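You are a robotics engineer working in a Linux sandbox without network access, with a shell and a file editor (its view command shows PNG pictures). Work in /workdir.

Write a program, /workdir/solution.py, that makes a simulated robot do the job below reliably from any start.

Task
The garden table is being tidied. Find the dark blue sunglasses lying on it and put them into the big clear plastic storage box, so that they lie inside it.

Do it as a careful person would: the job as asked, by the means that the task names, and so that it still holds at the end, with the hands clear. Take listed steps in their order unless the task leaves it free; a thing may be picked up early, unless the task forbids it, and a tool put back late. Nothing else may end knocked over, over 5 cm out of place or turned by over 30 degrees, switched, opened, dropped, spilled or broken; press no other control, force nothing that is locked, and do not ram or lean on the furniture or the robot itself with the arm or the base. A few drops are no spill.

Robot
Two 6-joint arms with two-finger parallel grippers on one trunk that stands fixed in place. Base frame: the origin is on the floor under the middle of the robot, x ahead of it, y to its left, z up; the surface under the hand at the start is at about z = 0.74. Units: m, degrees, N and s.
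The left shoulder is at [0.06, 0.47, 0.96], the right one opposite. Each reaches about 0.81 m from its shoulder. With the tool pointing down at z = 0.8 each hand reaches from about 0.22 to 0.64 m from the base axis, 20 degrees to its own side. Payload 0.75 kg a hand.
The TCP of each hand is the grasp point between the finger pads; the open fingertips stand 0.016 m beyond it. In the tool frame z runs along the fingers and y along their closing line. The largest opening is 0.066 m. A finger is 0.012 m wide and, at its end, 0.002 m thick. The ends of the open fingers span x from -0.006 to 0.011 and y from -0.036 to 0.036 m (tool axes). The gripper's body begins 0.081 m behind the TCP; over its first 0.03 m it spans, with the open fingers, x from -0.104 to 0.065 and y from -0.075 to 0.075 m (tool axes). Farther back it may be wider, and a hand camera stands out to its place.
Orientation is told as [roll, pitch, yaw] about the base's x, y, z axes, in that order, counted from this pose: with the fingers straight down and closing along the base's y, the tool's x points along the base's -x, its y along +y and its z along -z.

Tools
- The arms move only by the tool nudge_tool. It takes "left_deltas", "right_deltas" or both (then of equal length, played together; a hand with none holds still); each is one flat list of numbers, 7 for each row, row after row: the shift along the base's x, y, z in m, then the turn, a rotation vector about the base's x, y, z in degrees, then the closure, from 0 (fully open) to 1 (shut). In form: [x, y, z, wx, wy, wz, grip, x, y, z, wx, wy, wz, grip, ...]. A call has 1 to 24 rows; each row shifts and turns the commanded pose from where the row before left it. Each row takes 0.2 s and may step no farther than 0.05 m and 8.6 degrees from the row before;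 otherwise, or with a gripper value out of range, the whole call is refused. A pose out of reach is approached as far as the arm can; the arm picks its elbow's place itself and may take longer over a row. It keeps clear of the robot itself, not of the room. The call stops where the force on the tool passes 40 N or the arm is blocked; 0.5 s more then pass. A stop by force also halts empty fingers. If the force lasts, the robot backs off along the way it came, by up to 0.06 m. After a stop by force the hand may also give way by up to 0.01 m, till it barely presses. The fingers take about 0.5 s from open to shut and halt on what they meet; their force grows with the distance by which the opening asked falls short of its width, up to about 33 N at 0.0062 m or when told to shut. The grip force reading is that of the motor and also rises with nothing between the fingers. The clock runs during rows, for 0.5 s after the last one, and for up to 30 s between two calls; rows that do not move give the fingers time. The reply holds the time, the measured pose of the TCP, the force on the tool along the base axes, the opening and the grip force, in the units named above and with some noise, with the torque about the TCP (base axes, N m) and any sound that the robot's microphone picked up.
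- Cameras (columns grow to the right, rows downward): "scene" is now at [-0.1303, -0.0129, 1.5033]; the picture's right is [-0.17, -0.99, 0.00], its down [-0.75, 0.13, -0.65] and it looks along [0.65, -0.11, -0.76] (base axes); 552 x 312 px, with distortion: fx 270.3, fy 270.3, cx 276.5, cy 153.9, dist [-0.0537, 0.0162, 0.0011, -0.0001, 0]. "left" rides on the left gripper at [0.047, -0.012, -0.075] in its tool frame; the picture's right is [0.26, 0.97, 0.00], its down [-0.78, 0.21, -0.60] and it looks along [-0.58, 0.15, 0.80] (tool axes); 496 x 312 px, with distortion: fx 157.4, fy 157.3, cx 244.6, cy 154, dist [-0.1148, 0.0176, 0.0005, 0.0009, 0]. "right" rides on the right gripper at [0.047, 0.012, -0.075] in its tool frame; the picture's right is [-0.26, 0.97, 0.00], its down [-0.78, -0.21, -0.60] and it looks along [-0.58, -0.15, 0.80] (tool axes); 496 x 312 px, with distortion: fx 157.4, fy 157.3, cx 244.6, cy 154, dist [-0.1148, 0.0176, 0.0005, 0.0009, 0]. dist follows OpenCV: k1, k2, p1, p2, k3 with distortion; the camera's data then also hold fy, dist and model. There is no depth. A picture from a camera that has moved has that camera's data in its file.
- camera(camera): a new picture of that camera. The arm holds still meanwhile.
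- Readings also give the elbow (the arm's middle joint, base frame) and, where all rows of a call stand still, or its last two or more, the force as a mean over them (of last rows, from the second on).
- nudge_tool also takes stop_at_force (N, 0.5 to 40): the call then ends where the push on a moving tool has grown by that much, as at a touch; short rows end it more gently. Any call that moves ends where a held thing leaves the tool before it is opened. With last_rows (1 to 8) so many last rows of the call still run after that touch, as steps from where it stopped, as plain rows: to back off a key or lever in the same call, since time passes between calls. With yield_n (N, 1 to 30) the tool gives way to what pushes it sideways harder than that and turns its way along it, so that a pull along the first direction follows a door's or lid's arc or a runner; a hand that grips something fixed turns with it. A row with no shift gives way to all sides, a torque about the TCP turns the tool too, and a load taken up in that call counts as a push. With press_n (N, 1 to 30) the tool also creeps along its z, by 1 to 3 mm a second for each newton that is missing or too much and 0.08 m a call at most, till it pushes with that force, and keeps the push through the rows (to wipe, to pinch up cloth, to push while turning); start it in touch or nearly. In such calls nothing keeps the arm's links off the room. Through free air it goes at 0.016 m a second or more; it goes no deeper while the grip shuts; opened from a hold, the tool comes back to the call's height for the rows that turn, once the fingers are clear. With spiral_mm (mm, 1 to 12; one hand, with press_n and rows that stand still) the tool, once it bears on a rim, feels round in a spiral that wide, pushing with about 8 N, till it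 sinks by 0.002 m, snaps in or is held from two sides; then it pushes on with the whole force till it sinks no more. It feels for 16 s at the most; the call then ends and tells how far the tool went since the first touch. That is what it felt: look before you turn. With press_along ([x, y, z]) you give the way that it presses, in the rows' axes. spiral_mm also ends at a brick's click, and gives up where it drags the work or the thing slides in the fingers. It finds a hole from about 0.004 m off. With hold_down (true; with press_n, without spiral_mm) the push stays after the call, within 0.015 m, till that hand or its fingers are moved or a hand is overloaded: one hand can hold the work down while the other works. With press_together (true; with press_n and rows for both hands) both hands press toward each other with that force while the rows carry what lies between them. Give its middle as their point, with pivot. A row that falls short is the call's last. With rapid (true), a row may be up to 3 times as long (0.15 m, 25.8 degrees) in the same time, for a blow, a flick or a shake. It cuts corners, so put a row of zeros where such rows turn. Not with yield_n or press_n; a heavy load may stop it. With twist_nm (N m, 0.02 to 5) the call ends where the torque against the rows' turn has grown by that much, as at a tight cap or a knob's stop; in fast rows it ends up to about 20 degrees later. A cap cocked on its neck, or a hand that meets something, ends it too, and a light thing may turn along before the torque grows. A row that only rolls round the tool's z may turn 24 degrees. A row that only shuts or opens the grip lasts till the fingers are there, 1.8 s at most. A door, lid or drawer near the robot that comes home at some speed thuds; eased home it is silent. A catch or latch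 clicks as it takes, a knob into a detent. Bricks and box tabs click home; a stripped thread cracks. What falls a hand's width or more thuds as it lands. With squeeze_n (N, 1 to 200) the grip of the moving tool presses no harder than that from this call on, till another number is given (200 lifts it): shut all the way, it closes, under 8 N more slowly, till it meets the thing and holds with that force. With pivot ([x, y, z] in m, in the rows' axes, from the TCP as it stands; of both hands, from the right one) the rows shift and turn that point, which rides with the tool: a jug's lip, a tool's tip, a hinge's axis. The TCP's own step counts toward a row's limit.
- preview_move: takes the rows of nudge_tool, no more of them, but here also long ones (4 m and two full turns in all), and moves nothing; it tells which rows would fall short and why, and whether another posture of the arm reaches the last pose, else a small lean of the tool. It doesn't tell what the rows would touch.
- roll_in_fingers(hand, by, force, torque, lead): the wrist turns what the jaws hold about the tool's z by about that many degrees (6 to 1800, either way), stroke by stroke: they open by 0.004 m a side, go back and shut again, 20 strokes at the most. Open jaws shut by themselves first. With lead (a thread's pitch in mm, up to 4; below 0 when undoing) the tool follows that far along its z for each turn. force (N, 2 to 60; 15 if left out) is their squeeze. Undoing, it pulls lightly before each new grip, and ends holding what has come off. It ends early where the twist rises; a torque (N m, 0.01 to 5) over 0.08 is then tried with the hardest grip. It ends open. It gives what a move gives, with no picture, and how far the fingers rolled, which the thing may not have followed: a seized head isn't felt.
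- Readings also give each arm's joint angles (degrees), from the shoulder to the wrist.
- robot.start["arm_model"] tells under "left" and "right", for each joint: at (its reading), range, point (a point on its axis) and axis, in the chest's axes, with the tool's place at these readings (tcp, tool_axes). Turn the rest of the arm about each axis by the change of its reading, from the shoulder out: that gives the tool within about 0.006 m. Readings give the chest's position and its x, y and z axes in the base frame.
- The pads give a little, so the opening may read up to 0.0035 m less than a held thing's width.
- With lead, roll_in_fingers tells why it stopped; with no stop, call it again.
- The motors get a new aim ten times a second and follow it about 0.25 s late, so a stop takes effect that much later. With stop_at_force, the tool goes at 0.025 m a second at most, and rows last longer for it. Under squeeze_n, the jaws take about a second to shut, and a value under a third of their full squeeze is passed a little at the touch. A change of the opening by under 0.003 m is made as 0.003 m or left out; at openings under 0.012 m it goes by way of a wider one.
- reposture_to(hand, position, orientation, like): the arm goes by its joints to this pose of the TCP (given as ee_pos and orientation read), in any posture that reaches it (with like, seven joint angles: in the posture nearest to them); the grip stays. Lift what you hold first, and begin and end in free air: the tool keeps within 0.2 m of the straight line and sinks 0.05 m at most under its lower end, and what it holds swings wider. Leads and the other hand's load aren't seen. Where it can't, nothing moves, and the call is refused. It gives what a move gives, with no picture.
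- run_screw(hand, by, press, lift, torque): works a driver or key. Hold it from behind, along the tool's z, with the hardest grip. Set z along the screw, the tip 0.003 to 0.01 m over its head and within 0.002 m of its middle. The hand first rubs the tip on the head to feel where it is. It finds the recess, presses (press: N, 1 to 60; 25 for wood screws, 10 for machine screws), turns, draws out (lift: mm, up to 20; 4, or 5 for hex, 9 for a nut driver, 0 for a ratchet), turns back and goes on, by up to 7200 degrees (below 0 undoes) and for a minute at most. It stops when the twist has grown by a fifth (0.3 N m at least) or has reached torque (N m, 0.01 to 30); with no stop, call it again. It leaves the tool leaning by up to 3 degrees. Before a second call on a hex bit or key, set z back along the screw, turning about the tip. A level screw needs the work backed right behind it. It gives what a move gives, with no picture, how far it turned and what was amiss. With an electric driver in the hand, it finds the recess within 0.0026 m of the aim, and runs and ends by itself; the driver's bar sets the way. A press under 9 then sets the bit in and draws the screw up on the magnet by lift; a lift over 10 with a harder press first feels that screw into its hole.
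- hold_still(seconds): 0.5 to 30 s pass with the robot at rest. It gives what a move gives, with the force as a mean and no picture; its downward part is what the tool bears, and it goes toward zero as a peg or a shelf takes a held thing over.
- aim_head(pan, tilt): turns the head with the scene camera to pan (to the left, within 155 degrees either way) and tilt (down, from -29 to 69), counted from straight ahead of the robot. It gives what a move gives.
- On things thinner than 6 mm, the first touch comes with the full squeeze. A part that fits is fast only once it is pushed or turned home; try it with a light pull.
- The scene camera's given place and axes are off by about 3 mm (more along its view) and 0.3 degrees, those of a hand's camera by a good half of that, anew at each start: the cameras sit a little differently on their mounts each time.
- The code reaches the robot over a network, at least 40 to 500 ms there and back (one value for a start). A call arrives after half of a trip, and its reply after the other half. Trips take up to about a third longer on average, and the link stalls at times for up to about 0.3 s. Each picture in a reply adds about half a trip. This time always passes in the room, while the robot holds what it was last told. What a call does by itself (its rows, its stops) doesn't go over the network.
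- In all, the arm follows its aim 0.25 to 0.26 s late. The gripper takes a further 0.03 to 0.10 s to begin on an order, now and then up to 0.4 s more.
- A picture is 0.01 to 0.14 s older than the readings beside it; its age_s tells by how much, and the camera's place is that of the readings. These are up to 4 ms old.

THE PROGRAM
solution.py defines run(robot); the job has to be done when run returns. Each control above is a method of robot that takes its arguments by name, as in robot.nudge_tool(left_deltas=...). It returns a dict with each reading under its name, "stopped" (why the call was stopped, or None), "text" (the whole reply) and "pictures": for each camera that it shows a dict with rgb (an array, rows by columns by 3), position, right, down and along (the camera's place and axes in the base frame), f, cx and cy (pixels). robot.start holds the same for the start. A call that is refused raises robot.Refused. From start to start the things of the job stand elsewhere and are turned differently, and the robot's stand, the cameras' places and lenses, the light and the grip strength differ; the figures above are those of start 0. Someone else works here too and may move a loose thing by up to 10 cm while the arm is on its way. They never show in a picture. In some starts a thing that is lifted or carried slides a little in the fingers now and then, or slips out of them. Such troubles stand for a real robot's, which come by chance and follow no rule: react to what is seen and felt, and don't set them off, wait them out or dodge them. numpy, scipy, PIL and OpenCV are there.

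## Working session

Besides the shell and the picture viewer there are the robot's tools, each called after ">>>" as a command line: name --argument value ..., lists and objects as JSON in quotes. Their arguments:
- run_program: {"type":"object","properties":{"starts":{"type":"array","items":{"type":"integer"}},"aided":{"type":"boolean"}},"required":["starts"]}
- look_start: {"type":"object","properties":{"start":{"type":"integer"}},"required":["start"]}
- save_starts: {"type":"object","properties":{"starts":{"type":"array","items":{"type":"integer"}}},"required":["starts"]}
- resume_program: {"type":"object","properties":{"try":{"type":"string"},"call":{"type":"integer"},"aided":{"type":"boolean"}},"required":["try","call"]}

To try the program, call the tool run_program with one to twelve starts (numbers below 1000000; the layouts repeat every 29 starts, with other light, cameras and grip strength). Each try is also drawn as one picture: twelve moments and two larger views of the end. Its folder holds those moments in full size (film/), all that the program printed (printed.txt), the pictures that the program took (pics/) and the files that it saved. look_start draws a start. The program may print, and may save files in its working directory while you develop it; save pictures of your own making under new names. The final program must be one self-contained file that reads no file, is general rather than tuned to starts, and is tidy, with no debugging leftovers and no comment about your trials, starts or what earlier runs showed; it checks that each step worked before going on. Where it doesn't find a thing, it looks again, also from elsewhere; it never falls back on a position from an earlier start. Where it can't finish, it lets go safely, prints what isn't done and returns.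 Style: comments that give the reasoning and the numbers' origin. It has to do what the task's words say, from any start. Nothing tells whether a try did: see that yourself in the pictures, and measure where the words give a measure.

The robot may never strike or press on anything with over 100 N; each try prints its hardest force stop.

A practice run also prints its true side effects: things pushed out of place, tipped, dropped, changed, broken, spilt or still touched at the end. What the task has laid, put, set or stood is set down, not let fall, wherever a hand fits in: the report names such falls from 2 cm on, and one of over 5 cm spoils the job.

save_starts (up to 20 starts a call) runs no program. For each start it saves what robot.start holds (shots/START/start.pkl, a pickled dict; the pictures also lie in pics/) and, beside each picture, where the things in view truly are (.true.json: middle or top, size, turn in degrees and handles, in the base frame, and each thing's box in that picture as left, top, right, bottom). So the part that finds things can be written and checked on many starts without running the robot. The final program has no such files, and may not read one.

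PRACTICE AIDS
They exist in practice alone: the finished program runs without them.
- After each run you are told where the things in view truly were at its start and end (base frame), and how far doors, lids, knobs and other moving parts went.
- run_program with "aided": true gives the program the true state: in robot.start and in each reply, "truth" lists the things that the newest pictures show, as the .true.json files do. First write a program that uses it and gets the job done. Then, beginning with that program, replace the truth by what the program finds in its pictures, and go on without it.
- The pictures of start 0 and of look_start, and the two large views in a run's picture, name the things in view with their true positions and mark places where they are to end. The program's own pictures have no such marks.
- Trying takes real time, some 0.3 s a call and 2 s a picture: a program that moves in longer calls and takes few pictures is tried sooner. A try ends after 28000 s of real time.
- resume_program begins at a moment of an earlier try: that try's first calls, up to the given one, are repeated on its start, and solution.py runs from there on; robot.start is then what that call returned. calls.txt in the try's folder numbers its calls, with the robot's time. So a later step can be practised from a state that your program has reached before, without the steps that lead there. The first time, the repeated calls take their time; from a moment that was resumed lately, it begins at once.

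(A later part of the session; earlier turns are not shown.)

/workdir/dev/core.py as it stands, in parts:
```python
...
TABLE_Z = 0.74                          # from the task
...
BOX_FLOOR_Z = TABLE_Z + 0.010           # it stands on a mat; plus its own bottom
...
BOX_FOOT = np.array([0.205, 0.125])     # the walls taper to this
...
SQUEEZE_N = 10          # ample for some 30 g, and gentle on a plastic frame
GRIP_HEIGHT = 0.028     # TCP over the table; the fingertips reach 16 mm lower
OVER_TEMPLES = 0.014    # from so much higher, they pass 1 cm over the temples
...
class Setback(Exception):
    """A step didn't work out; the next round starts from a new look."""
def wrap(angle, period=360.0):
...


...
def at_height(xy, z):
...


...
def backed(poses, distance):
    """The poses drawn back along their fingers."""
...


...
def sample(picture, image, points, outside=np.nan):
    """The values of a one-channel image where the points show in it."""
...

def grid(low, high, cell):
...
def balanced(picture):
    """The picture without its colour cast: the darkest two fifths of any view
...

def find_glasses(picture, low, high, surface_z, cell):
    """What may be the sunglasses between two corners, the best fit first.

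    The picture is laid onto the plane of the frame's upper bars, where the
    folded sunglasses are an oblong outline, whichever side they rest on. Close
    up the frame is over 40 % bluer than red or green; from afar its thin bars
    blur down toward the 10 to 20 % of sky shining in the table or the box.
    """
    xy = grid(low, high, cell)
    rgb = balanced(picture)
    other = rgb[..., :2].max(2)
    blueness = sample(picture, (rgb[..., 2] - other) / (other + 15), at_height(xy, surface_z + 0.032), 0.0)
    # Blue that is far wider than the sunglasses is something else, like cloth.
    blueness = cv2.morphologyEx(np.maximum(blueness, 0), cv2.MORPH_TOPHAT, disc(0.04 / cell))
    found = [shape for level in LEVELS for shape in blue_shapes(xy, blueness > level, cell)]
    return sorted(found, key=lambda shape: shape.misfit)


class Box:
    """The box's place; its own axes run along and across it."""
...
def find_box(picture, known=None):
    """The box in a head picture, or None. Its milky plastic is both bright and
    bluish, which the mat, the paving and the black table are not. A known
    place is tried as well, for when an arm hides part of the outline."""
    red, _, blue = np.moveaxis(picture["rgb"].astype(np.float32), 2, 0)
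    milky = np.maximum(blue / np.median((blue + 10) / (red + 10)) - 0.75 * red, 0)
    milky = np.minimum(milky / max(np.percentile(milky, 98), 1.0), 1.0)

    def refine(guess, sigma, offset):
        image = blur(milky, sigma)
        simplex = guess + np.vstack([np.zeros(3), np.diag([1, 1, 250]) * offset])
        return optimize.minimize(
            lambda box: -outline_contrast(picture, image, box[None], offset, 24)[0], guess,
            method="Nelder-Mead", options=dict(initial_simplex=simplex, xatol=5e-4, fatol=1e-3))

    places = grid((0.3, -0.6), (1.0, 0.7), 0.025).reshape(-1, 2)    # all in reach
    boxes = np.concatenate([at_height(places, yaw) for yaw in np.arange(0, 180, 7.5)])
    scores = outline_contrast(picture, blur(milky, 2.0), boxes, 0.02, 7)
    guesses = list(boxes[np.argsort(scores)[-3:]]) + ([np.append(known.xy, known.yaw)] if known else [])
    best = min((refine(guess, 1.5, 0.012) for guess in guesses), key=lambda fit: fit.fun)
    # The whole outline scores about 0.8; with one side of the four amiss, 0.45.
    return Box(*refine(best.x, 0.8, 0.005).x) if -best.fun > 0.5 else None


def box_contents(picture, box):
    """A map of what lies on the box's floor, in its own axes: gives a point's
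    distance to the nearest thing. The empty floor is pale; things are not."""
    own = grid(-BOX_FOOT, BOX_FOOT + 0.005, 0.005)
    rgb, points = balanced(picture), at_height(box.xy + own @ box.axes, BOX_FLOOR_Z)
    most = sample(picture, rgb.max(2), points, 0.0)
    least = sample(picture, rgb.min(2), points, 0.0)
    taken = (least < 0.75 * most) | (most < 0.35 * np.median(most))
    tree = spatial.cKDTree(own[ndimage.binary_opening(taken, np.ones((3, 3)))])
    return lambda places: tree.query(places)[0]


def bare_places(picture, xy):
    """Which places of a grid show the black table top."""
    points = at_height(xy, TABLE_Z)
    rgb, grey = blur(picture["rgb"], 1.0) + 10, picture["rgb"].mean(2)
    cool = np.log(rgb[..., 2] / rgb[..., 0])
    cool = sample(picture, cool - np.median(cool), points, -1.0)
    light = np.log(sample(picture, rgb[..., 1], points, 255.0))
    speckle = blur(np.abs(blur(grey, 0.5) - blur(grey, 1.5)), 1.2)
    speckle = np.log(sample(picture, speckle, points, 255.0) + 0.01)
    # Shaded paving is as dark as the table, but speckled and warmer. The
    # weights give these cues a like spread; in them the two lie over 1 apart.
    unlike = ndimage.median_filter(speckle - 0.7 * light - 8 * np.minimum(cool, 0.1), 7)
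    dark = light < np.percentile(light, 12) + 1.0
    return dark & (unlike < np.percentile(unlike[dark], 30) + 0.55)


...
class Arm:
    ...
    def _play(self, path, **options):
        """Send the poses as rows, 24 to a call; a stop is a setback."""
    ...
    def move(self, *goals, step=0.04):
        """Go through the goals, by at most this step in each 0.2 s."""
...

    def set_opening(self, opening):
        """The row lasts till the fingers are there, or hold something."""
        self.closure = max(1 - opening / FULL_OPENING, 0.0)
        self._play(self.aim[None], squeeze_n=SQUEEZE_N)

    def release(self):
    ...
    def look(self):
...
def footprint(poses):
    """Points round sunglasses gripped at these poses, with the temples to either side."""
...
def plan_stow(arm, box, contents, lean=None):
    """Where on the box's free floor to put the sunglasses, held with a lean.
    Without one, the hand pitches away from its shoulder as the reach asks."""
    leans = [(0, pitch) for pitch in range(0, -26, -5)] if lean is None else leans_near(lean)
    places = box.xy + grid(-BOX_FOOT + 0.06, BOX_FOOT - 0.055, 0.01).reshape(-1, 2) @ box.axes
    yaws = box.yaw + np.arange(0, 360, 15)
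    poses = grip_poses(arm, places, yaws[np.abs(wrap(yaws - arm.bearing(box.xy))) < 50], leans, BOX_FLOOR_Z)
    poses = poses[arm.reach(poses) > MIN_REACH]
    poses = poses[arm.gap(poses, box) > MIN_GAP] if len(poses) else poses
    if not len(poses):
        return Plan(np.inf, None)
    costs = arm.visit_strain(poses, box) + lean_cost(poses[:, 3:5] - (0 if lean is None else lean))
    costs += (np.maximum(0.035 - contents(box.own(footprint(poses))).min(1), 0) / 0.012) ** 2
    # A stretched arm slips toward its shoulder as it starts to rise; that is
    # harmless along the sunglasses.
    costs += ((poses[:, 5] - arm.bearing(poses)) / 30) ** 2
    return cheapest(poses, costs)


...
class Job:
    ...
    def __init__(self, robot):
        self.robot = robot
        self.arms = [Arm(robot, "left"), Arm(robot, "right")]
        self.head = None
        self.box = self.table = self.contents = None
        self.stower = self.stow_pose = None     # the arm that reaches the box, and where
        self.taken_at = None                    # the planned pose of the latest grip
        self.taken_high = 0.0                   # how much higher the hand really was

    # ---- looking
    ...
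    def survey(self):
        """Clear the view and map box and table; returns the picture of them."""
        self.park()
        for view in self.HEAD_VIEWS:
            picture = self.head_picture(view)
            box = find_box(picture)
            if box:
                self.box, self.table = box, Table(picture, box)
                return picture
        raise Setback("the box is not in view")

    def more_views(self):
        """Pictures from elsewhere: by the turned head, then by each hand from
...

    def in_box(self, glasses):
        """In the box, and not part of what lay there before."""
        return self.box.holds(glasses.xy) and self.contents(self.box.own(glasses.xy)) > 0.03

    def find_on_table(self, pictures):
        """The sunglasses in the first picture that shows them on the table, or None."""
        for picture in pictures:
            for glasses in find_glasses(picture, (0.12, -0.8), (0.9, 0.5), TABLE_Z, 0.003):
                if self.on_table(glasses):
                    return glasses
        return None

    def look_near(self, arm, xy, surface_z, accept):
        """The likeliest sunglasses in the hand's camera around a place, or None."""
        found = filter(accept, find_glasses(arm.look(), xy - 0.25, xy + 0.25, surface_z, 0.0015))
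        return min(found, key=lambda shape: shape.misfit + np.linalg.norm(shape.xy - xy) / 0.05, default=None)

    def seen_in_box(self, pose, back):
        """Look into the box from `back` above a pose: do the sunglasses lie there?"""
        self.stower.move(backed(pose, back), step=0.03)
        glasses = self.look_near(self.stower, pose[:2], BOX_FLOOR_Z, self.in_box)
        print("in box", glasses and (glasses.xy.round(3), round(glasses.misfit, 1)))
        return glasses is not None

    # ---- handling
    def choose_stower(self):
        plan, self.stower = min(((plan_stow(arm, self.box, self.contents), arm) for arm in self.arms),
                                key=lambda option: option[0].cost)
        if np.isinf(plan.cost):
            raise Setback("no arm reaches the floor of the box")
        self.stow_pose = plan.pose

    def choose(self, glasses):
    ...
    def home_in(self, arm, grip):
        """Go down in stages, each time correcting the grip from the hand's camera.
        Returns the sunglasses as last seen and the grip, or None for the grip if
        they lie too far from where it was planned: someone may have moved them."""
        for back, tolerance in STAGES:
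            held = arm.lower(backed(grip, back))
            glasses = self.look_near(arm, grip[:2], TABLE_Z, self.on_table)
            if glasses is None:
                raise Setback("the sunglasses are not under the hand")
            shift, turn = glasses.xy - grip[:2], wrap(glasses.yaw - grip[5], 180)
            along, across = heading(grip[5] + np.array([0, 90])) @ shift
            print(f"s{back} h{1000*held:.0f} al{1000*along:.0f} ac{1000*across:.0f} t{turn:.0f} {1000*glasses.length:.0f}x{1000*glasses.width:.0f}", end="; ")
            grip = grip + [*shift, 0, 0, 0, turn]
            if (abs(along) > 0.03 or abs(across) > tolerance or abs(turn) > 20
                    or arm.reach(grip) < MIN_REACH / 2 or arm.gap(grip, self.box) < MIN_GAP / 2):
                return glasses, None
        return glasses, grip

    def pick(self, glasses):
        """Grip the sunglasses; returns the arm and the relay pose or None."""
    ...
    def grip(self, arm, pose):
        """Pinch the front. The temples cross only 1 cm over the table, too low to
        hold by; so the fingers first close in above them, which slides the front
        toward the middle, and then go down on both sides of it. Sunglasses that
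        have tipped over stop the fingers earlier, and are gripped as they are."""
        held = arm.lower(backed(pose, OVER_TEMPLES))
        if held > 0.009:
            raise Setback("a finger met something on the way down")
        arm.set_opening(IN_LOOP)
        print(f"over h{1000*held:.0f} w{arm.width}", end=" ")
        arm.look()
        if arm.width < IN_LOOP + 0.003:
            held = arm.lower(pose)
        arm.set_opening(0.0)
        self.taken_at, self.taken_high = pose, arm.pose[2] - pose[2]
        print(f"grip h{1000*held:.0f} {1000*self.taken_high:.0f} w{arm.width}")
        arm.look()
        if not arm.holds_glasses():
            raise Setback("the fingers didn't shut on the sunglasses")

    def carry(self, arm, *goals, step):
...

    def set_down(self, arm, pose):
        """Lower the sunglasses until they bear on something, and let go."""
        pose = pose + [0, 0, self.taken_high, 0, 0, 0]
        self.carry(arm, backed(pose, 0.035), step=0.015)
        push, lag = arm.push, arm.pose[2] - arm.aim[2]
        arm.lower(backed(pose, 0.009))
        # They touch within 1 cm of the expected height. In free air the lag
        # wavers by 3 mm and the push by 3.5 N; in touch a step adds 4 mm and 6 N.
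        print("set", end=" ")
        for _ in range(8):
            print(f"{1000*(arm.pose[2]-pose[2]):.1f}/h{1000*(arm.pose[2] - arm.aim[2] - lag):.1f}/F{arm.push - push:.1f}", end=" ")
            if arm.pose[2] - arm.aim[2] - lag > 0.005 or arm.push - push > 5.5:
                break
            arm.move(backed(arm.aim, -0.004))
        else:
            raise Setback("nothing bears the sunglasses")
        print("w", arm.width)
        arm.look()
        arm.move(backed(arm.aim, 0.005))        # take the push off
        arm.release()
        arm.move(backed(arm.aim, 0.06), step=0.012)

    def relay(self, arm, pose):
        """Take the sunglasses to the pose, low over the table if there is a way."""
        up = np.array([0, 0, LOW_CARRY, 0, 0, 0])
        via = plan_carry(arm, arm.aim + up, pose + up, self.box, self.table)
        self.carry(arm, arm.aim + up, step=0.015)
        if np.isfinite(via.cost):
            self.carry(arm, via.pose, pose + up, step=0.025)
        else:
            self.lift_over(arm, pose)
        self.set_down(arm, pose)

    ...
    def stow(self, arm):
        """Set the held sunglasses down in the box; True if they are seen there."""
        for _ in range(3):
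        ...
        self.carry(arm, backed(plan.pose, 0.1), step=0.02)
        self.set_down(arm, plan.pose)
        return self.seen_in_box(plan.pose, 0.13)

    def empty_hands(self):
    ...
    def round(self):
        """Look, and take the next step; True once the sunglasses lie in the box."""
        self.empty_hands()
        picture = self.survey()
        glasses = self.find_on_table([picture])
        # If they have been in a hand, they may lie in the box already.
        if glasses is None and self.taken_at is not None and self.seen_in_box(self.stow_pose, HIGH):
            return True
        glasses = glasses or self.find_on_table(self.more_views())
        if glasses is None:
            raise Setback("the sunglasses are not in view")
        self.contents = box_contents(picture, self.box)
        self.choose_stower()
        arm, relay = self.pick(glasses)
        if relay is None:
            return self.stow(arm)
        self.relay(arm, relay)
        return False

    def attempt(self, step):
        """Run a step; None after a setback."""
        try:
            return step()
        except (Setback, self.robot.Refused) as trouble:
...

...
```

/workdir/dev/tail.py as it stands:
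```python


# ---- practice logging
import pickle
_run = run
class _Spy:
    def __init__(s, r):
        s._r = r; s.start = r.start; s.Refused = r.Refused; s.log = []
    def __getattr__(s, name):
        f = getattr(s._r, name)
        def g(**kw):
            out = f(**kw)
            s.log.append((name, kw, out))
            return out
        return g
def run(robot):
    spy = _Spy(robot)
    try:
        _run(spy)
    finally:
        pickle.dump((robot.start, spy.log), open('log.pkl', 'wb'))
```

View /workdir/view/a.png

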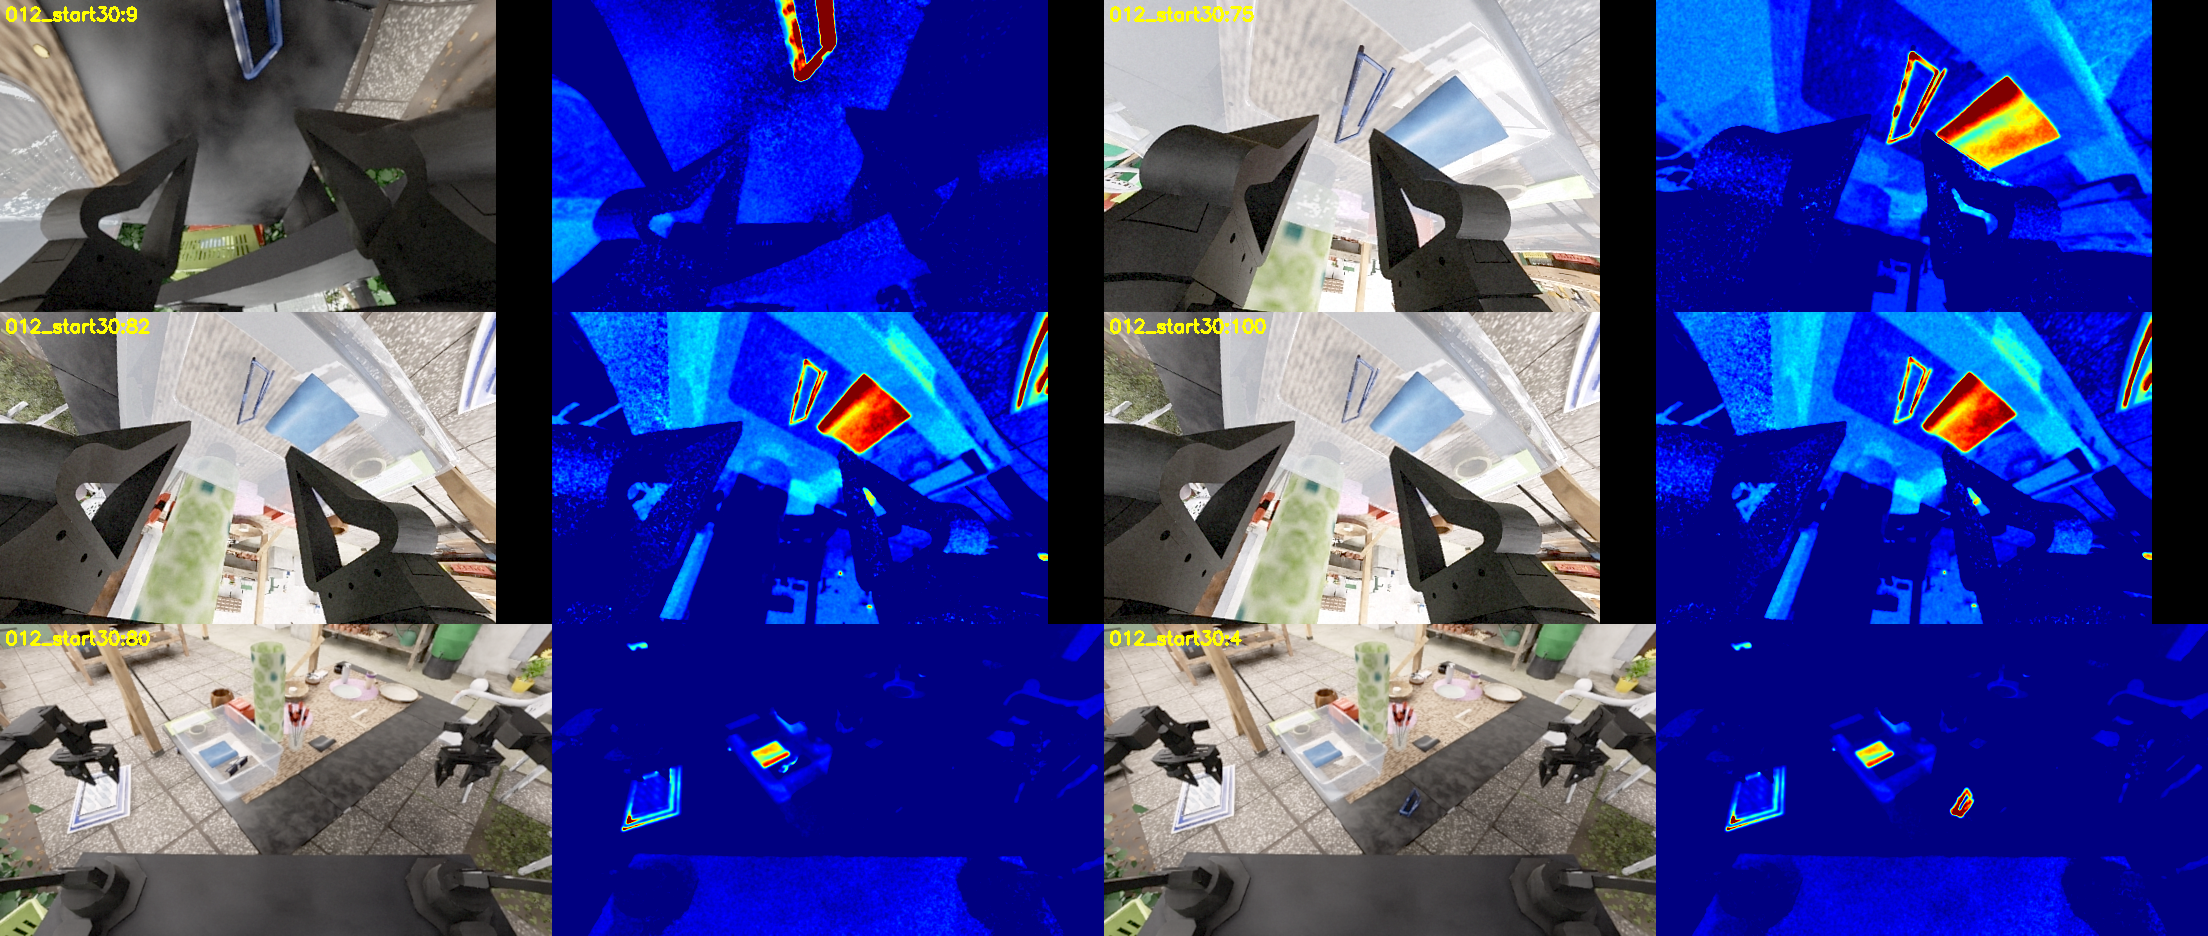

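```bash
cd /workdir && python dev/rep.py 012_start35 | cut -c1-190 | sed -n 8,60p; cat runs/012_start42/printed.txt
```

```text
9 17.1 r 6 [0.5247, -0.1794, 0.8238] [2.1, 3.6, 154.3] F [-17.4, -11.0, 3.2] w 0.0661 0.0  []
10    cam right ([0.532, -0.187, 0.76], 160.0, 1, [0.739, 0.78])
11 18.6 r 3 [0.5317, -0.1786, 0.7949] [2.3, 3.5, 154.2] F [-18.6, -11.5, 3.9] w 0.0661 0.0  []
12    cam right ([0.532, -0.187, 0.76], 160.0, 1, [0.739, 0.78])
13 19.8 r 2 [0.5354, -0.1782, 0.7856] [1.9, 4.0, 155.4] F [-3.2, -1.2, 4.3] w 0.0661 0.2  []
14 23.2 r 1 [0.5351, -0.1797, 0.7822] [2.1, 3.8, 155.9] F [-14.6, -9.2, 2.1] w 0.0248 0.1  []
15    cam right ([0.529, -0.191, 0.76], 158.0, 1, [0.739, 0.78])
16 24.4 r 2 [0.5351, -0.1796, 0.7738] [1.8, 3.9, 156.0] F [5.4, 3.5, 4.6] w 0.0248 0.0  []
17 26.5 r 1 [0.5349, -0.1792, 0.7714] [1.7, 4.0, 156.0] F [9.3, 6.1, 3.7] w 0.0056 9.3  []
18    cam right ([0.525, -0.199, 0.761], 156.0, 3, [0.74, 0.783])
19 28.1 r 4 [0.5278, -0.186, 0.8009] [3.9, 2.5, 156.1] F [-2.5, -1.0, -8.0] w 0.0053 8.4  []
20 33.5 r 24 [0.416, -0.098, 0.8082] [-0.6, 7.0, 12.2] F [18.0, 18.0, -5.1] w 0.0053 9.1  []
21 36.5 r 12 [0.3575, -0.0523, 0.8088] [-1.8, 3.3, -60.0] F [13.6, 18.0, -5.5] w 0.0053 8.9  []
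22 37.5 r 2 [0.3575, -0.0528, 0.8009] [-0.7, 3.6, -60.2] F [8.6, 11.3, -0.7] w 0.0053 9.4  []
23 38.7 r 3 [0.3616, -0.0478, 0.7891] [-0.4, 3.7, -60.2] F [-11.0, -13.2, 3.4] w 0.0053 8.9  []
24    cam right ([0.381, -0.042, 0.777], -58.0, 1, [0.756, 0.797])
25 39.8 r 1 [0.3618, -0.0476, 0.7891] [-0.4, 3.7, -60.2] F [-7.7, -9.3, -0.5] w 0.0053 9.4  []
26 40.8 r 1 [0.3622, -0.0471, 0.7892] [-0.2, 3.8, -60.2] F [2.4, 3.3, 1.2] w 0.0353 0.0  []
27 42.6 r 6 [0.3626, -0.055, 0.8325] [-1.6, 3.4, -60.4] F [-2.2, -1.6, -8.5] w 0.0353 0.0  []
28 43.5 r 1 [0.3625, -0.0551, 0.8325] [-1.7, 3.4, -60.4] F [-1.3, -1.3, -7.1] w 0.0353 0.1  []
29 44.9 r 4 [0.3639, -0.0559, 0.8712] [-1.7, 3.4, -60.2] F [-1.5, -1.7, -8.8] w 0.0353 0.1  []
30 46.1 r 3 [0.3697, -0.0603, 0.9592] [-1.8, 3.5, -60.0] F [-2.7, -1.0, -8.0] w 0.0353 0.0  []
31 48.9 r 11 [0.282, -0.4726, 1.0553] [1.0, 0.2, -0.1] F [11.8, 0.3, 4.9] w 0.0661 0.0  []
32    cam scene ([0.375, -0.046, 0.763], -55.0, 90, [0.74, 0.787])
33 53.7 l 15 [0.3462, -0.011, 0.9088] [-0.7, -14.9, -59.1] F [2.2, -4.5, 5.5] w 0.0661 0.1  []
34 55.1 l 4 [0.3481, -0.018, 0.8732] [-0.7, -14.9, -59.1] F [3.6, -5.0, 5.6] w 0.0661 0.0  []
35    cam left ([0.375, -0.046, 0.763], -55.0, 90, [0.74, 0.787])
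36 57.0 l 5 [0.3563, -0.0202, 0.8236] [-0.6, -14.8, -53.7] F [-2.0, 1.8, 4.5] w 0.0661 0.1  []
37    cam left ([0.375, -0.046, 0.763], -55.0, 90, [0.74, 0.787])
38 58.5 l 3 [0.3684, -0.0223, 0.7947] [-0.6, -14.3, -54.2] F [-12.5, 18.4, 3.7] w 0.0661 0.1  []
39    cam left ([0.375, -0.046, 0.763], -55.0, 90, [0.74, 0.787])
40 59.8 l 2 [0.3737, -0.0265, 0.7803] [-0.6, -14.3, -53.0] F [-12.1, 19.5, 4.1] w 0.0661 0.0  []
41 63.2 l 1 [0.3762, -0.0279, 0.7805] [-0.6, -14.4, -52.5] F [-7.2, 10.5, 4.0] w 0.0241 0.0  []
42    cam left ([0.375, -0.046, 0.763], -55.0, 90, [0.74, 0.787])
43 64.4 l 2 [0.3762, -0.0279, 0.7675] [-0.6, -14.0, -52.5] F [-12.4, 20.0, 5.2] w 0.0241 0.0  []
44 66.4 l 1 [0.3773, -0.0307, 0.7681] [-0.7, -14.7, -52.5] F [-0.1, 2.0, 4.8] w 0.0063 20.5  []
45    cam left ([0.372, -0.048, 0.764], -51.0, 90, [0.74, 0.787])
46 69.2 l 4 [0.3705, -0.0199, 0.7862] [-0.7, -13.0, -52.4] F [13.5, -20.9, -8.0] w 0.0028 7.7  []
47 70.8 l 5 [0.3454, 0.0132, 0.9561] [-0.5, -12.3, -52.6] F [-0.9, 2.6, -7.9] w 0.0028 8.0  []
48 73.5 l 10 [0.559, 0.2107, 1.0014] [-0.7, -14.4, -36.1] F [-25.3, 11.6, -8.8] w 0.0028 8.1  []
49    cam scene ([0.562, 0.201, 0.994], -41.0, 116, [0.964, 1.024])
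50    cam left ([0.562, 0.201, 0.994], -41.0, 116, [0.964, 1.024])
51 76.3 l 7 [0.5867, 0.1958, 0.8724] [-0.8, -14.0, -35.8] F [-20.4, 10.0, -1.2] w 0.0028 7.5  []
52 77.9 l 5 [0.599, 0.1863, 0.8091] [-0.8, -13.9, -35.8] F [-23.5, 12.5, 2.6] w 0.0028 8.3  []
53 79.1 l 3 [0.6114, 0.1761, 0.7874] [-0.8, -14.4, -36.1] F [-28.9, 14.9, 3.2] w 0.0028 7.6  []
54 80.0 l 1 [0.6124, 0.1756, 0.7872] [-0.8, -14.6, -36.1] F [-26.2, 14.9, 6.1] w 0.0028 7.8  []
55 80.8 l 1 [0.6158, 0.1738, 0.7869] [-0.7, -15.1, -36.1] F [-26.5, 14.6, 5.8] w 0.0028 8.3  []
56    cam left ([0.616, 0.162, 0.78], -41.0, 115, [0.75, 0.809])
57 81.8 l 1 [0.6157, 0.1738, 0.7869] [-0.7, -15.1, -36.1] F [10.8, -4.0, 5.3] w 0.0028 7.9  []
58 82.8 l 1 [0.6138, 0.1737, 0.7846] [-0.8, -14.7, -36.1] F [9.7, -3.7, 1.9] w 0.0329 0.0  []
59 84.4 l 5 [0.5977, 0.1819, 0.8202] [-1.1, -13.1, -36.2] F [26.6, -14.8, -5.0] w 0.0329 0.2  []
60 85.6 l 3 [0.5829, 0.1945, 0.8819] [-1.2, -13.2, -35.9] F [24.9, -14.0, -0.9] w 0.0329 0.1  []
61    cam left ([0.616, 0.167, 0.773], -34.0, 90, [0.75, 0.797])
options [(inf, 'left'), (5.1, 'right')]
s0.11 h1 al-1 ac-3 t10 136x50; s0.06 h-2 al-2 ac-2 t0 136x47; s0.03 h-3 al-2 ac-1 t0 136x47; over h0 w0.024 grip h6 4 w0.0055
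set 7.4/h-1.6/F0.6 5.4/h0.4/F2.7 3.7/h2.7/F5.4 3.2/h6.2/F11.5 w 0.006
options [(0.1, 'left')]
s0.11 h-1 al-8 ac9 t8 135x47; s0.06 h-1 al65 ac-37 t-1 140x34; options [(1.4, 'left')]
s0.11 h-0 al7 ac-7 t-1 136x45; s0.06 h-2 al-0 ac0 t-0 132x45; s0.03 h1 al3 ac-2 t1 134x49; over h-0 w0.024 grip h6 5 w0.006
box [-8. -8.] -0.9 False
set 16.7/h8.2/F5.8 w 0.006
in box (array([0.52 , 0.083]), np.float64(0.9))
The sunglasses lie in the box.
```

```bash
cd /workdir && python dev/rep.py 012_start42 | cut -c1-190 | tail -32
```

```text
40 60.3 l 4 [0.2834, -0.0211, 0.961] [-2.1, -7.5, -79.4] F [-0.4, -1.4, -8.0] w 0.066 0.0  []
41 62.1 l 5 [0.2628, -0.0758, 0.9017] [-1.5, -19.2, -80.0] F [-6.2, 18.3, -0.5] w 0.066 0.2  []
42 63.6 l 4 [0.2674, -0.093, 0.8711] [-1.5, -19.2, -80.1] F [-7.4, 20.0, 1.7] w 0.066 0.0  []
43    cam left ([0.261, -0.15, 0.76], 99.0, 1, [0.739, 0.78])
44 65.8 l 6 [0.2631, -0.1161, 0.8225] [-1.5, -19.3, -80.8] F [-7.4, 20.7, 4.2] w 0.066 0.1  []
45    cam left ([0.261, -0.15, 0.76], 99.0, 1, [0.739, 0.78])
46 67.5 l 3 [0.265, -0.1277, 0.7969] [-1.5, -19.3, -80.8] F [-8.4, 22.2, 3.5] w 0.066 0.0  []
47    cam left ([0.261, -0.15, 0.76], 99.0, 1, [0.739, 0.78])
48 68.9 l 2 [0.264, -0.1373, 0.7807] [-1.3, -19.4, -80.2] F [-8.9, 26.1, 2.4] w 0.066 0.1  []
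49 72.2 l 1 [0.2633, -0.1369, 0.7757] [-1.1, -19.3, -80.3] F [2.0, -3.2, 2.2] w 0.024 0.0  []
50    cam left ([0.248, -0.152, 0.76], 100.0, 1, [0.739, 0.78])
51 73.4 l 1 [0.2648, -0.1429, 0.7737] [-1.1, -19.7, -80.3] F [-9.9, 27.4, 4.0] w 0.024 0.0  []
52 75.3 l 1 [0.265, -0.1433, 0.7734] [-1.1, -19.7, -80.3] F [-0.1, 1.9, 5.6] w 0.006 17.9  []
53    cam left ([0.24, -0.153, 0.76], 98.0, 1, [0.74, 0.78])
54 78.0 l 4 [0.2598, -0.1258, 0.7833] [-1.5, -17.7, -80.3] F [9.1, -27.0, -8.4] w 0.006 17.1  []
55 79.7 l 5 [0.253, -0.0744, 0.96] [-1.6, -18.2, -80.3] F [7.7, -22.0, -0.5] w 0.0062 18.2  []
56 82.5 l 11 [0.4859, 0.1562, 0.9884] [-1.7, -18.6, -51.6] F [-6.3, 3.5, -6.9] w 0.006 17.6  []
57    cam scene ([0.47, 0.141, 0.958], 127.0, 5, [0.932, 0.984])
58    cam left ([0.47, 0.141, 0.958], 127.0, 5, [0.932, 0.984])
59 85.7 l 7 [0.5121, 0.1235, 0.875] [-1.5, -19.3, -51.4] F [-14.1, 10.5, 2.2] w 0.006 18.0  []
60 87.2 l 4 [0.5269, 0.1085, 0.8181] [-1.5, -19.3, -51.5] F [-14.4, 11.5, 3.0] w 0.006 17.6  []
61 88.7 l 4 [0.5387, 0.0902, 0.8001] [-1.3, -20.3, -51.6] F [-14.9, 11.9, 8.8] w 0.006 17.5  []
62    cam left ([0.521, 0.075, 0.77], 126.0, 0, [0.75, 0.79])
63 89.8 l 1 [0.5391, 0.0897, 0.8001] [-1.3, -20.4, -51.7] F [0.5, 1.8, 5.3] w 0.006 17.6  []
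64 91.8 l 1 [0.5392, 0.0897, 0.8] [-1.2, -20.3, -51.7] F [-2.4, 1.2, 0.8] w 0.036 0.1  []
65 93.7 l 6 [0.52, 0.1037, 0.8295] [-1.9, -17.9, -51.8] F [17.4, -13.5, -6.9] w 0.036 0.0  []
66 94.8 l 2 [0.5077, 0.1258, 0.8821] [-1.9, -18.1, -51.4] F [16.6, -12.6, -4.3] w 0.036 0.1  []
67    cam left ([0.521, 0.074, 0.77], 126.0, 1, [0.749, 0.79])
68 96.0 l 1 [0.5072, 0.1262, 0.882] [-2.0, -18.0, -51.4] F [14.2, -10.7, -5.4] w 0.036 0.0  []
69 97.5 l 4 [0.4995, 0.1348, 0.9207] [-1.9, -18.2, -51.7] F [17.0, -12.7, -2.8] w 0.036 0.0  []
70 98.6 l 2 [0.4888, 0.147, 0.9583] [-2.1, -17.6, -51.7] F [1.8, -1.4, -8.4] w 0.036 0.1  []
71 101.3 l 10 [0.2855, 0.4675, 1.055] [-1.2, 0.2, -0.2] F [11.4, -0.1, 3.7] w 0.066 0.0  []
```

```bash
cd /workdir && cp solution.py dev/solution_012.py && cat > solution.py <<'E'
import numpy as np
def run(robot):
    s=robot.start
    h='left' if s['left_width']<0.02 else 'right'
    def show(tag,r):
        g=[t for t in r.get('truth',[]) if t['name']=='sunglasses']
        print(tag,r['time'],r[h+'_ee_pos'],r[h+'_orientation'],'F',r[h+'_contact_force'],'w',r[h+'_width'],r['stopped'],r['text'].split('head pan, tilt')[-1][14:400],*[(t['centre'],t['tilt'],t['foot_top_z']) for t in g])
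    def go(rows,**k):
        r=robot.nudge_tool(**{h+'_deltas':rows},**k); show(str(k),r); return r
    show('start',s)
    go([0,0,0,0,0,0,1],press_n=2)
    show('cam',robot.camera(camera=h))
    go([0,0,0,0,0,0,1]*2)
    go([0,0,0,0,0,0,1]*5,press_n=2)
    show('cam',robot.camera(camera=h))
    go([0,0,0,0,0,0,1]*2)
    go([0,0,0,0,0,0,0.46])
    show('cam',robot.camera(camera=h))
    go([0,0,0.012,0,0,0,0.46]*5)
    show('cam',robot.camera(camera=h))
E
python dev/rep.py 012_start30 | cut -c1-150 | sed -n 57,70p
```

```text
58 106.6 l 5 [0.3346, -0.0178, 0.9595] [-0.6, -18.4, -53.2] F [12.7, -21.8, 1.3] w 0.0053 9.3  []
59 109.8 l 11 [0.5578, 0.2199, 0.9958] [-1.2, -19.8, -37.1] F [-22.0, 9.9, -7.8] w 0.0053 9.1  []
60    cam scene ([0.566, 0.242, 0.989], -34.0, 4, [0.965, 1.013])
61    cam left ([0.566, 0.242, 0.989], -34.0, 4, [0.965, 1.013])
62 113.6 l 7 [0.592, 0.1968, 0.8699] [-1.4, -19.1, -36.9] F [-22.3, 10.8, -0.4] w 0.0053 9.6  []
63 115.5 l 5 [0.6109, 0.1849, 0.8078] [-1.2, -19.1, -36.9] F [-23.8, 12.4, 4.1] w 0.0053 9.1  []
64 117.0 l 3 [0.6233, 0.1712, 0.7865] [-1.3, -19.5, -36.9] F [-29.9, 15.4, 2.5] w 0.0053 9.0  []
65 118.1 l 1 [0.6244, 0.1702, 0.7839] [-1.3, -19.5, -36.9] F [-28.9, 14.8, 3.3] w 0.0053 9.1  []
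66 119.1 l 1 [0.6258, 0.1687, 0.7798] [-1.3, -19.5, -36.9] F [-30.1, 15.1, 3.3] w 0.0053 9.3  []
67 120.2 l 1 [0.6263, 0.1684, 0.7775] [-1.3, -19.5, -36.9] F [-28.9, 16.3, 4.2] w 0.0053 8.5  []
68 121.2 l 1 [0.6277, 0.1671, 0.7754] [-1.2, -19.6, -36.9] F [-29.7, 14.6, 4.8] w 0.0053 9.7  []
69 122.3 l 1 [0.6299, 0.1654, 0.7748] [-1.2, -20.0, -36.9] F [-28.5, 15.8, 7.3] w 0.0056 10.0  []
70    cam left ([0.64, 0.189, 0.77], -33.0, 2, [0.749, 0.791])
71 123.9 l 1 [0.6308, 0.165, 0.7745] [-1.1, -20.1, -36.9] F [20.2, -10.4, 3.9] w 0.0056 9.8  []
```

>>> resume_program --try "012_start35" --call 22 --aided true

```text
start 35: the program crashed; ended at 39 s after 2 calls; force stops 0; side effects: sunglasses is still touched; picture: runs/013_start35/film.png
truly, at the start (base frame, m): sunglasses middle [0.532, -0.187, 0.76], turned 160.0 degrees; clear storage box middle [0.68, 0.23, 0.821], turned 129.0 degrees
truly, at the end (base frame, m): sunglasses middle [0.377, -0.048, 0.788], turned -58.0 degrees; clear storage box middle [0.68, 0.23, 0.821], turned 129.0 degrees; screwdriver middle [0.775, -0.087, 0.867], turned 135.0 degrees; tall glass middle [0.795, -0.095, 0.821], turned 135.0 degrees; screwdriver middle [0.784, -0.117, 0.867], turned 138.0 degrees
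start 37.5 [0.3577, -0.0527, 0.8012] [-0.7, 3.6, -60.2] F [8.3, 11.6, -0.8] w 0.0053 None  ([0.377, -0.047, 0.789], 1, [0.768, 0.81])
{'press_n': 2} 38.3 [0.3572, -0.053, 0.8002] [-0.7, 3.6, -60.1] F [8.2, 12.0, -1.0] w 0.0053 None  ([0.377, -0.048, 0.788], 1, [0.767, 0.809])
Traceback (most recent call last):
  File "solution.py", line 12, in run
    show('cam',robot.camera(camera=h))
    ~~~~^^^^^^^^^^^^^^^^^^^^^^^^^^^^^^
  File "solution.py", line 7, in show
    print(tag,r['time'],r[h+'_ee_pos'],r[h+'_orientation'],'F',r[h+'_contact_force'],'w',r[h+'_width'],r['stopped'],r['text'].split('head pan, tilt')[-1][14:400],*[(t['centre'],t['tilt'],t['foot_top_z']) for t in g])
              ~^^^^^^^^
KeyError: 'time'
```

```bash
cd /workdir && cat > solution.py <<'E'
import numpy as np
def run(robot):
    s=robot.start
    h='left' if s['left_width']<0.02 else 'right'
    def show(tag,r):
        g=[t for t in r.get('truth',[]) if t['name']=='sunglasses']
        print(tag,r['time'],r[h+'_ee_pos'],r[h+'_orientation'],'F',r[h+'_contact_force'],'w',r[h+'_width'],r['stopped'],r['text'].split('head pan, tilt')[-1][14:400],*[(t['centre'],t['tilt'],t['foot_top_z']) for t in g])
    def go(rows,**k):
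        r=robot.nudge_tool(**{h+'_deltas':rows},**k); show(str(len(rows)//7)+str(k),r); return r
    show('start',s)
    go([0,0,0,0,0,0,1]*20,press_n=2)
    go([0,0,0,0,0,0,1]*2)
    go([0,0,0,0,0,0,1]*10,press_n=2)
    go([0,0,0,0,0,0,1]*2)
    go([0,0,0,0,0,0,0.46])
    go([0,0,0.012,0,0,0,0.46]*5)
E
```

```text
(no output)
```

>>> resume_program --try "012_start35" --call 22 --aided true

```text
start 35: the program ran to its end; ended at 49 s after 6 calls; force stops 0; side effects: none; picture: runs/014_start35/film.png
truly, at the start (base frame, m): sunglasses middle [0.532, -0.187, 0.76], turned 160.0 degrees; clear storage box middle [0.68, 0.23, 0.821], turned 129.0 degrees
truly, at the end (base frame, m): sunglasses middle [0.381, -0.043, 0.76], turned -58.0 degrees; clear storage box middle [0.68, 0.23, 0.821], turned 129.0 degrees; screwdriver middle [0.775, -0.087, 0.867], turned 135.0 degrees; tall glass middle [0.795, -0.095, 0.821], turned 135.0 degrees; screwdriver middle [0.784, -0.117, 0.867], turned 138.0 degrees
start 37.5 [0.3577, -0.0527, 0.8012] [-0.7, 3.6, -60.2] F [8.3, 11.6, -0.8] w 0.0053 None  ([0.377, -0.047, 0.789], 1, [0.768, 0.81])
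20{'press_n': 2} 42.1 [0.3604, -0.0496, 0.7811] [0.5, 4.0, -60.2] F [2.7, 3.2, 4.6] w 0.0053 None  ([0.38, -0.044, 0.769], 0, [0.749, 0.789])
2{} 43.2 [0.3604, -0.0496, 0.7811] [0.5, 4.0, -60.2] F [2.7, 4.1, 4.3] w 0.0053 None  ([0.38, -0.044, 0.769], 0, [0.749, 0.789])
10{'press_n': 2} 45.8 [0.3607, -0.049, 0.7717] [0.7, 4.0, -60.3] F [-1.3, -4.6, 7.6] w 0.0053 None  ([0.381, -0.043, 0.76], 0, [0.74, 0.78])
2{} 46.8 [0.3607, -0.049, 0.7717] [0.7, 4.0, -60.3] F [-2.0, -2.5, 7.7] w 0.0053 None  ([0.381, -0.043, 0.76], 0, [0.74, 0.78])
1{} 47.8 [0.36, -0.0482, 0.7698] [0.7, 4.2, -60.1] F [3.8, 3.7, 5.6] w 0.0353 None  ([0.381, -0.043, 0.76], 1, [0.739, 0.78])
5{} 49.4 [0.3546, -0.0558, 0.806] [-1.7, 3.1, -60.1] F [-1.2, -2.0, -8.4] w 0.0353 None  ([0.381, -0.043, 0.76], 1, [0.739, 0.78])
```

>>> resume_program --try "012_start30" --call 63 --aided true

```text
start 30: the program ran to its end; ended at 129 s after 6 calls; force stops 0; side effects: none; picture: runs/015_start30/film.png
truly, at the start (base frame, m): sunglasses middle [0.425, -0.126, 0.76], turned 151.0 degrees; clear storage box middle [0.68, 0.23, 0.821], turned 129.0 degrees
truly, at the end (base frame, m): sunglasses middle [0.633, 0.197, 0.77], turned -33.0 degrees; clear storage box middle [0.68, 0.23, 0.821], turned 129.0 degrees; blue cleaning cloth middle [0.74, 0.285, 0.754], its own corners [[0.843, 0.274, 0.751], [0.84, 0.28, 0.752], [0.836, 0.276, 0.754], [0.832, 0.268, 0.756]], 28% lying open; rechargeable table lamp middle [0.791, 0.033, 0.983], turned 135.0 degrees; screwdriver middle [0.775, -0.087, 0.867], turned 135.0 degrees; tall glass middle [0.795, -0.095, 0.821], turned 135.0 degrees; screwdriver middle [0.806, -0.074, 0.867], turned 137.0 degrees; screwdriver middle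 [0.784, -0.117, 0.867], turned 138.0 degrees; screwdriver middle [0.816, -0.104, 0.867], turned 134.0 degrees; tape roll middle [0.903, 0.423, 0.763], turned 135.0 degrees; firelighter box middle [1.008, 0.202, 0.826], turned 130.0 degrees; chalk box middle [1.008, 0.202, 0.771], turned 125.0 degrees; card box middle [1.008, 0.202, 0.865], turned 135.0 degrees
start 115.5 [0.6109, 0.185, 0.808] [-1.2, -19.1, -36.9] F [-24.2, 11.0, 3.3] w 0.0053 None  ([0.62, 0.209, 0.802], 4, [0.778, 0.825])
20{'press_n': 2} 120.3 [0.6201, 0.1765, 0.7766] [-1.3, -19.2, -37.0] F [-25.6, 12.8, 5.6] w 0.0053 None  ([0.629, 0.2, 0.771], 3, [0.749, 0.793])
2{} 121.6 [0.6201, 0.1765, 0.7765] [-1.3, -19.2, -37.0] F [-25.5, 12.9, 5.7] w 0.0053 None  ([0.629, 0.2, 0.771], 3, [0.749, 0.793])
10{'press_n': 2} 124.5 [0.6245, 0.1734, 0.7747] [-1.2, -19.9, -37.0] F [-21.7, 11.2, 8.1] w 0.0056 None  ([0.633, 0.197, 0.77], 2, [0.749, 0.79])
2{} 125.7 [0.6245, 0.1734, 0.7747] [-1.2, -19.9, -37.0] F [-21.0, 10.6, 8.0] w 0.0056 None  ([0.633, 0.197, 0.77], 2, [0.749, 0.79])
1{} 127.0 [0.6227, 0.1741, 0.7686] [-1.2, -19.4, -37.0] F [-24.0, 13.1, 4.1] w 0.0356 None  ([0.633, 0.197, 0.77], 1, [0.749, 0.79])
5{} 128.8 [0.6173, 0.1765, 0.7982] [-1.8, -16.8, -36.7] F [-3.4, 2.3, -8.7] w 0.0356 None  ([0.633, 0.197, 0.77], 1, [0.749, 0.79])
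```

>>> resume_program --try "012_start42" --call 60 --aided true

```text
start 42: the program ran to its end; ended at 100 s after 6 calls; force stops 0; side effects: none; picture: runs/016_start42/film.png
truly, at the start (base frame, m): sunglasses middle [0.581, -0.317, 0.76], turned 106.0 degrees; clear storage box middle [0.609, 0.159, 0.821], turned 129.0 degrees; screwdriver middle [0.704, -0.158, 0.867], turned 135.0 degrees; screwdriver middle [0.714, -0.187, 0.867], turned 138.0 degrees; rechargeable table lamp middle [0.721, -0.038, 0.983], turned 135.0 degrees
truly, at the end (base frame, m): sunglasses middle [0.516, 0.084, 0.77], turned 126.0 degrees; clear storage box middle [0.609, 0.159, 0.821], turned 129.0 degrees; blue cleaning cloth middle [0.67, 0.215, 0.754], its own corners [[0.773, 0.203, 0.751], [0.769, 0.209, 0.752], [0.765, 0.206, 0.754], [0.761, 0.197, 0.756]], 28% lying open; rechargeable table lamp middle [0.721, -0.038, 0.983], turned 135.0 degrees; screwdriver middle [0.704, -0.158, 0.867], turned 135.0 degrees; screwdriver middle [0.736, -0.145, 0.867], turned 137.0 degrees; tall glass middle [0.725, -0.166, 0.821], turned 135.0 degrees; screwdriver middle [0.714, -0.187, 0.867], turned 138.0 degrees; screwdriver middle [0.745, -0.175, 0.867], turned 134.0 degrees; tape roll middle [0.832, 0.352, 0.763], turned 135.0 degrees; firelighter box middle [0.937, 0.131, 0.826], turned 130.0 degrees; card box middle [0.937, 0.131, 0.865], turned 135.0 degrees; chalk box middle [0.937, 0.131, 0.771], turned 125.0 degrees
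start 87.2 [0.5271, 0.1086, 0.8181] [-1.5, -19.3, -51.5] F [-14.4, 11.1, 3.2] w 0.006 None  ([0.511, 0.092, 0.787], 5, [0.761, 0.814])
20{'press_n': 2} 91.9 [0.5339, 0.0999, 0.8] [-1.3, -19.9, -51.6] F [-14.2, 11.3, 7.4] w 0.006 None  ([0.516, 0.084, 0.77], 0, [0.75, 0.79])
2{} 93.0 [0.5339, 0.0998, 0.8] [-1.3, -19.9, -51.6] F [-14.4, 11.5, 7.0] w 0.006 None  ([0.516, 0.084, 0.77], 0, [0.75, 0.79])
10{'press_n': 2} 95.7 [0.5339, 0.0998, 0.8] [-1.3, -19.9, -51.6] F [-13.9, 11.4, 7.0] w 0.006 None  ([0.516, 0.084, 0.77], 0, [0.75, 0.79])
2{} 96.8 [0.5339, 0.0998, 0.8] [-1.3, -19.9, -51.6] F [-13.9, 11.1, 7.5] w 0.006 None  ([0.516, 0.084, 0.77], 0, [0.75, 0.79])
1{} 98.7 [0.5339, 0.0998, 0.7999] [-1.2, -19.9, -51.7] F [4.9, -3.6, 0.5] w 0.036 None  ([0.516, 0.084, 0.77], 1, [0.749, 0.79])
5{} 100.4 [0.5285, 0.1007, 0.8268] [-2.1, -17.2, -51.4] F [0.7, 0.7, -8.5] w 0.036 None  ([0.516, 0.084, 0.77], 1, [0.749, 0.79])
```

```bash
cd /workdir && cp dev/core.py dev/core_012.py && python - <<'E'
s=open('dev/core.py').read()
def rep(a,b):
    global s
    assert s.count(a)==1,(s.count(a),a)
    s=s.replace(a,b)
a=s.index('def box_contents'); b=s.index('def bare_places')
s=s[:a]+'''class Contents:
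    """What a head picture shows on the box's floor, in the box's own axes."""
    CELL = 0.005

    def __init__(self, picture, box):
        own = grid(-BOX_FOOT, BOX_FOOT + self.CELL, self.CELL)
        rgb, points = balanced(picture), at_height(box.xy + own @ box.axes, BOX_FLOOR_Z)
        most = sample(picture, rgb.max(2), points, 0.0)
        least = sample(picture, rgb.min(2), points, 0.0)
        self.light = most / np.median(most)
        # The empty floor is pale; things are coloured or dark.
        taken = (least < 0.75 * most) | (self.light < 0.35)
        self.things = spatial.cKDTree(own[ndimage.binary_opening(taken, np.ones((3, 3)))])

    def distance(self, places):
        return self.things.query(places)[0]

    def new_dark_area(self, before, level=0.7):
        """The area that is now clearly darker than all was within 1 cm of it,
        which is as far as two fits of the box differ."""
        darker = self.light < level * ndimage.minimum_filter(before.light, 5)
        return darker[3:-3, 3:-3].sum() * self.CELL ** 2


'''+s[b:]
rep('''    return Box(*refine(best.x, 0.8, 0.005).x) if -best.fun > 0.5 else None
''','''    if -best.fun < 0.5:
        return None
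    x, y, yaw = refine(best.x, 0.8, 0.005).x
    return Box(x, y, known.yaw + wrap(yaw - known.yaw, 180) if known else yaw)     # its ends look alike
''')
rep("contents(box.own(footprint(poses)))","contents.distance(box.own(footprint(poses)))")
rep('''            box = find_box(picture)
''','''            box = find_box(picture, self.box)
''')
a=s.index('    def in_box(self'); b=s.index('    def find_on_table')
s=s[:a]+s[b:]
a=s.index('    def look_near(self'); b=s.index('    # ---- handling')
s=s[:a]+'''    def look_near(self, arm, xy):
        """The likeliest sunglasses in the hand's camera around a place, or None."""
        found = filter(self.on_table, find_glasses(arm.look(), xy - 0.25, xy + 0.25, 0.0015))
        return min(found, key=lambda shape: shape.misfit + np.linalg.norm(shape.xy - xy) / 0.05, default=None)

'''+s[b:]
rep("self.look_near(arm, grip[:2], TABLE_Z, self.on_table)","self.look_near(arm, grip[:2])")
rep("def find_glasses(picture, low, high, surface_z, cell):","def find_glasses(picture, low, high, cell):")
rep("at_height(xy, surface_z + 0.032), 0.0)","at_height(xy, TABLE_Z + 0.032), 0.0)")
rep("(0.12, -0.8), (0.9, 0.5), TABLE_Z, 0.003)","(0.12, -0.8), (0.9, 0.5), 0.003)")
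a=s.index('    def set_down(self'); b=s.index('    def relay(self')
s=s[:a]+'''    def set_down(self, arm, pose):
        """Lower the sunglasses until they bear on something, and let go."""
        # They may have slid 2 cm in the fingers, and the reading is off by 1 cm.
        self.carry(arm, backed(pose, 0.035), step=0.015)
        print("set", end=" ")
        arm.touch_down()
        print(f"at {1000*(arm.pose[2]-pose[2]):.1f} w", arm.width)
        arm.look()
        arm.release()
        arm.move(backed(arm.aim, 0.07), step=0.012)

'''+s[b:]
rep('''    def set_opening(self, opening):
''','''    def touch_down(self):
        """Creep on along the fingers until the hand bears on something. The
        robot's own pressing sees through the friction; in free air it goes
        about 2 cm in these 3 s, so under 5 mm means that something holds it."""
        for _ in range(5):
            before = self.pose
            self._play(np.tile(self.aim, (15, 1)), press_n=TOUCH_N)
            self.aim = self.aim + np.append((self.pose - before)[:3], [0, 0, 0])
            print(f"{1000*(before[2] - self.pose[2]):.1f}/F{self.push}", end=" ")
            if before[2] - self.pose[2] < 0.005:
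                return
        raise Setback("nothing bears the sunglasses")

    def set_opening(self, opening):
''')
rep('''GRIP_HEIGHT = 0.028 ''','''TOUCH_N = 2.5           # setting down; the joints' friction adds about as much
GRIP_HEIGHT = 0.028 ''')
rep('''        self.set_down(arm, plan.pose)
        return self.seen_in_box(plan.pose, 0.13)
''','''        self.set_down(arm, plan.pose)
''')
rep('''"""Set the held sunglasses down in the box; True if they are seen there."""''','''"""Set the held sunglasses down in the box."""''')
a=s.index('        picture = self.survey()\n        glasses = self.find_on_table([picture])'); b=s.index('    def attempt(')
s=s[:a]+'''        picture = self.survey()
        contents = Contents(picture, self.box)
        # Once they have been in a hand, they may be what is new in the box.
        if self.taken_at is not None:
            print("dark", [round(1e4 * contents.new_dark_area(self.contents, l), 1) for l in (0.5, 0.6, 0.7, 0.8, 0.9)])
        if self.taken_at is not None and contents.new_dark_area(self.contents) > 0.0006:
            return True
        glasses = self.find_on_table(itertools.chain([picture], self.more_views()))
        if glasses is None:
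            raise Setback("the sunglasses are not in view")
        self.contents = contents
        self.choose_stower()
        arm, relay = self.pick(glasses)
        if relay is None:
            self.stow(arm)
        else:
            self.relay(arm, relay)
        return False

'''+s[b:]
rep('''        self.taken_high = 0.0                   # how much higher the hand really was
''','')
rep('''        self.taken_at, self.taken_high = pose, arm.pose[2] - pose[2]
        print(f"grip h{1000*held:.0f} {1000*self.taken_high:.0f} w{arm.width}")''','''        self.taken_at = pose
        print(f"grip h{1000*held:.0f} {1000*(arm.pose[2] - pose[2]):.0f} w{arm.width}")''')
open('dev/core.py','w').write(s)
E
cat dev/core.py dev/tail.py > solution.py; python -c "import ast;ast.parse(open('solution.py').read())"; python -m pyflakes dev/core.py 2>&1 | head
```

```text
python3.13: No module named pyflakes
```

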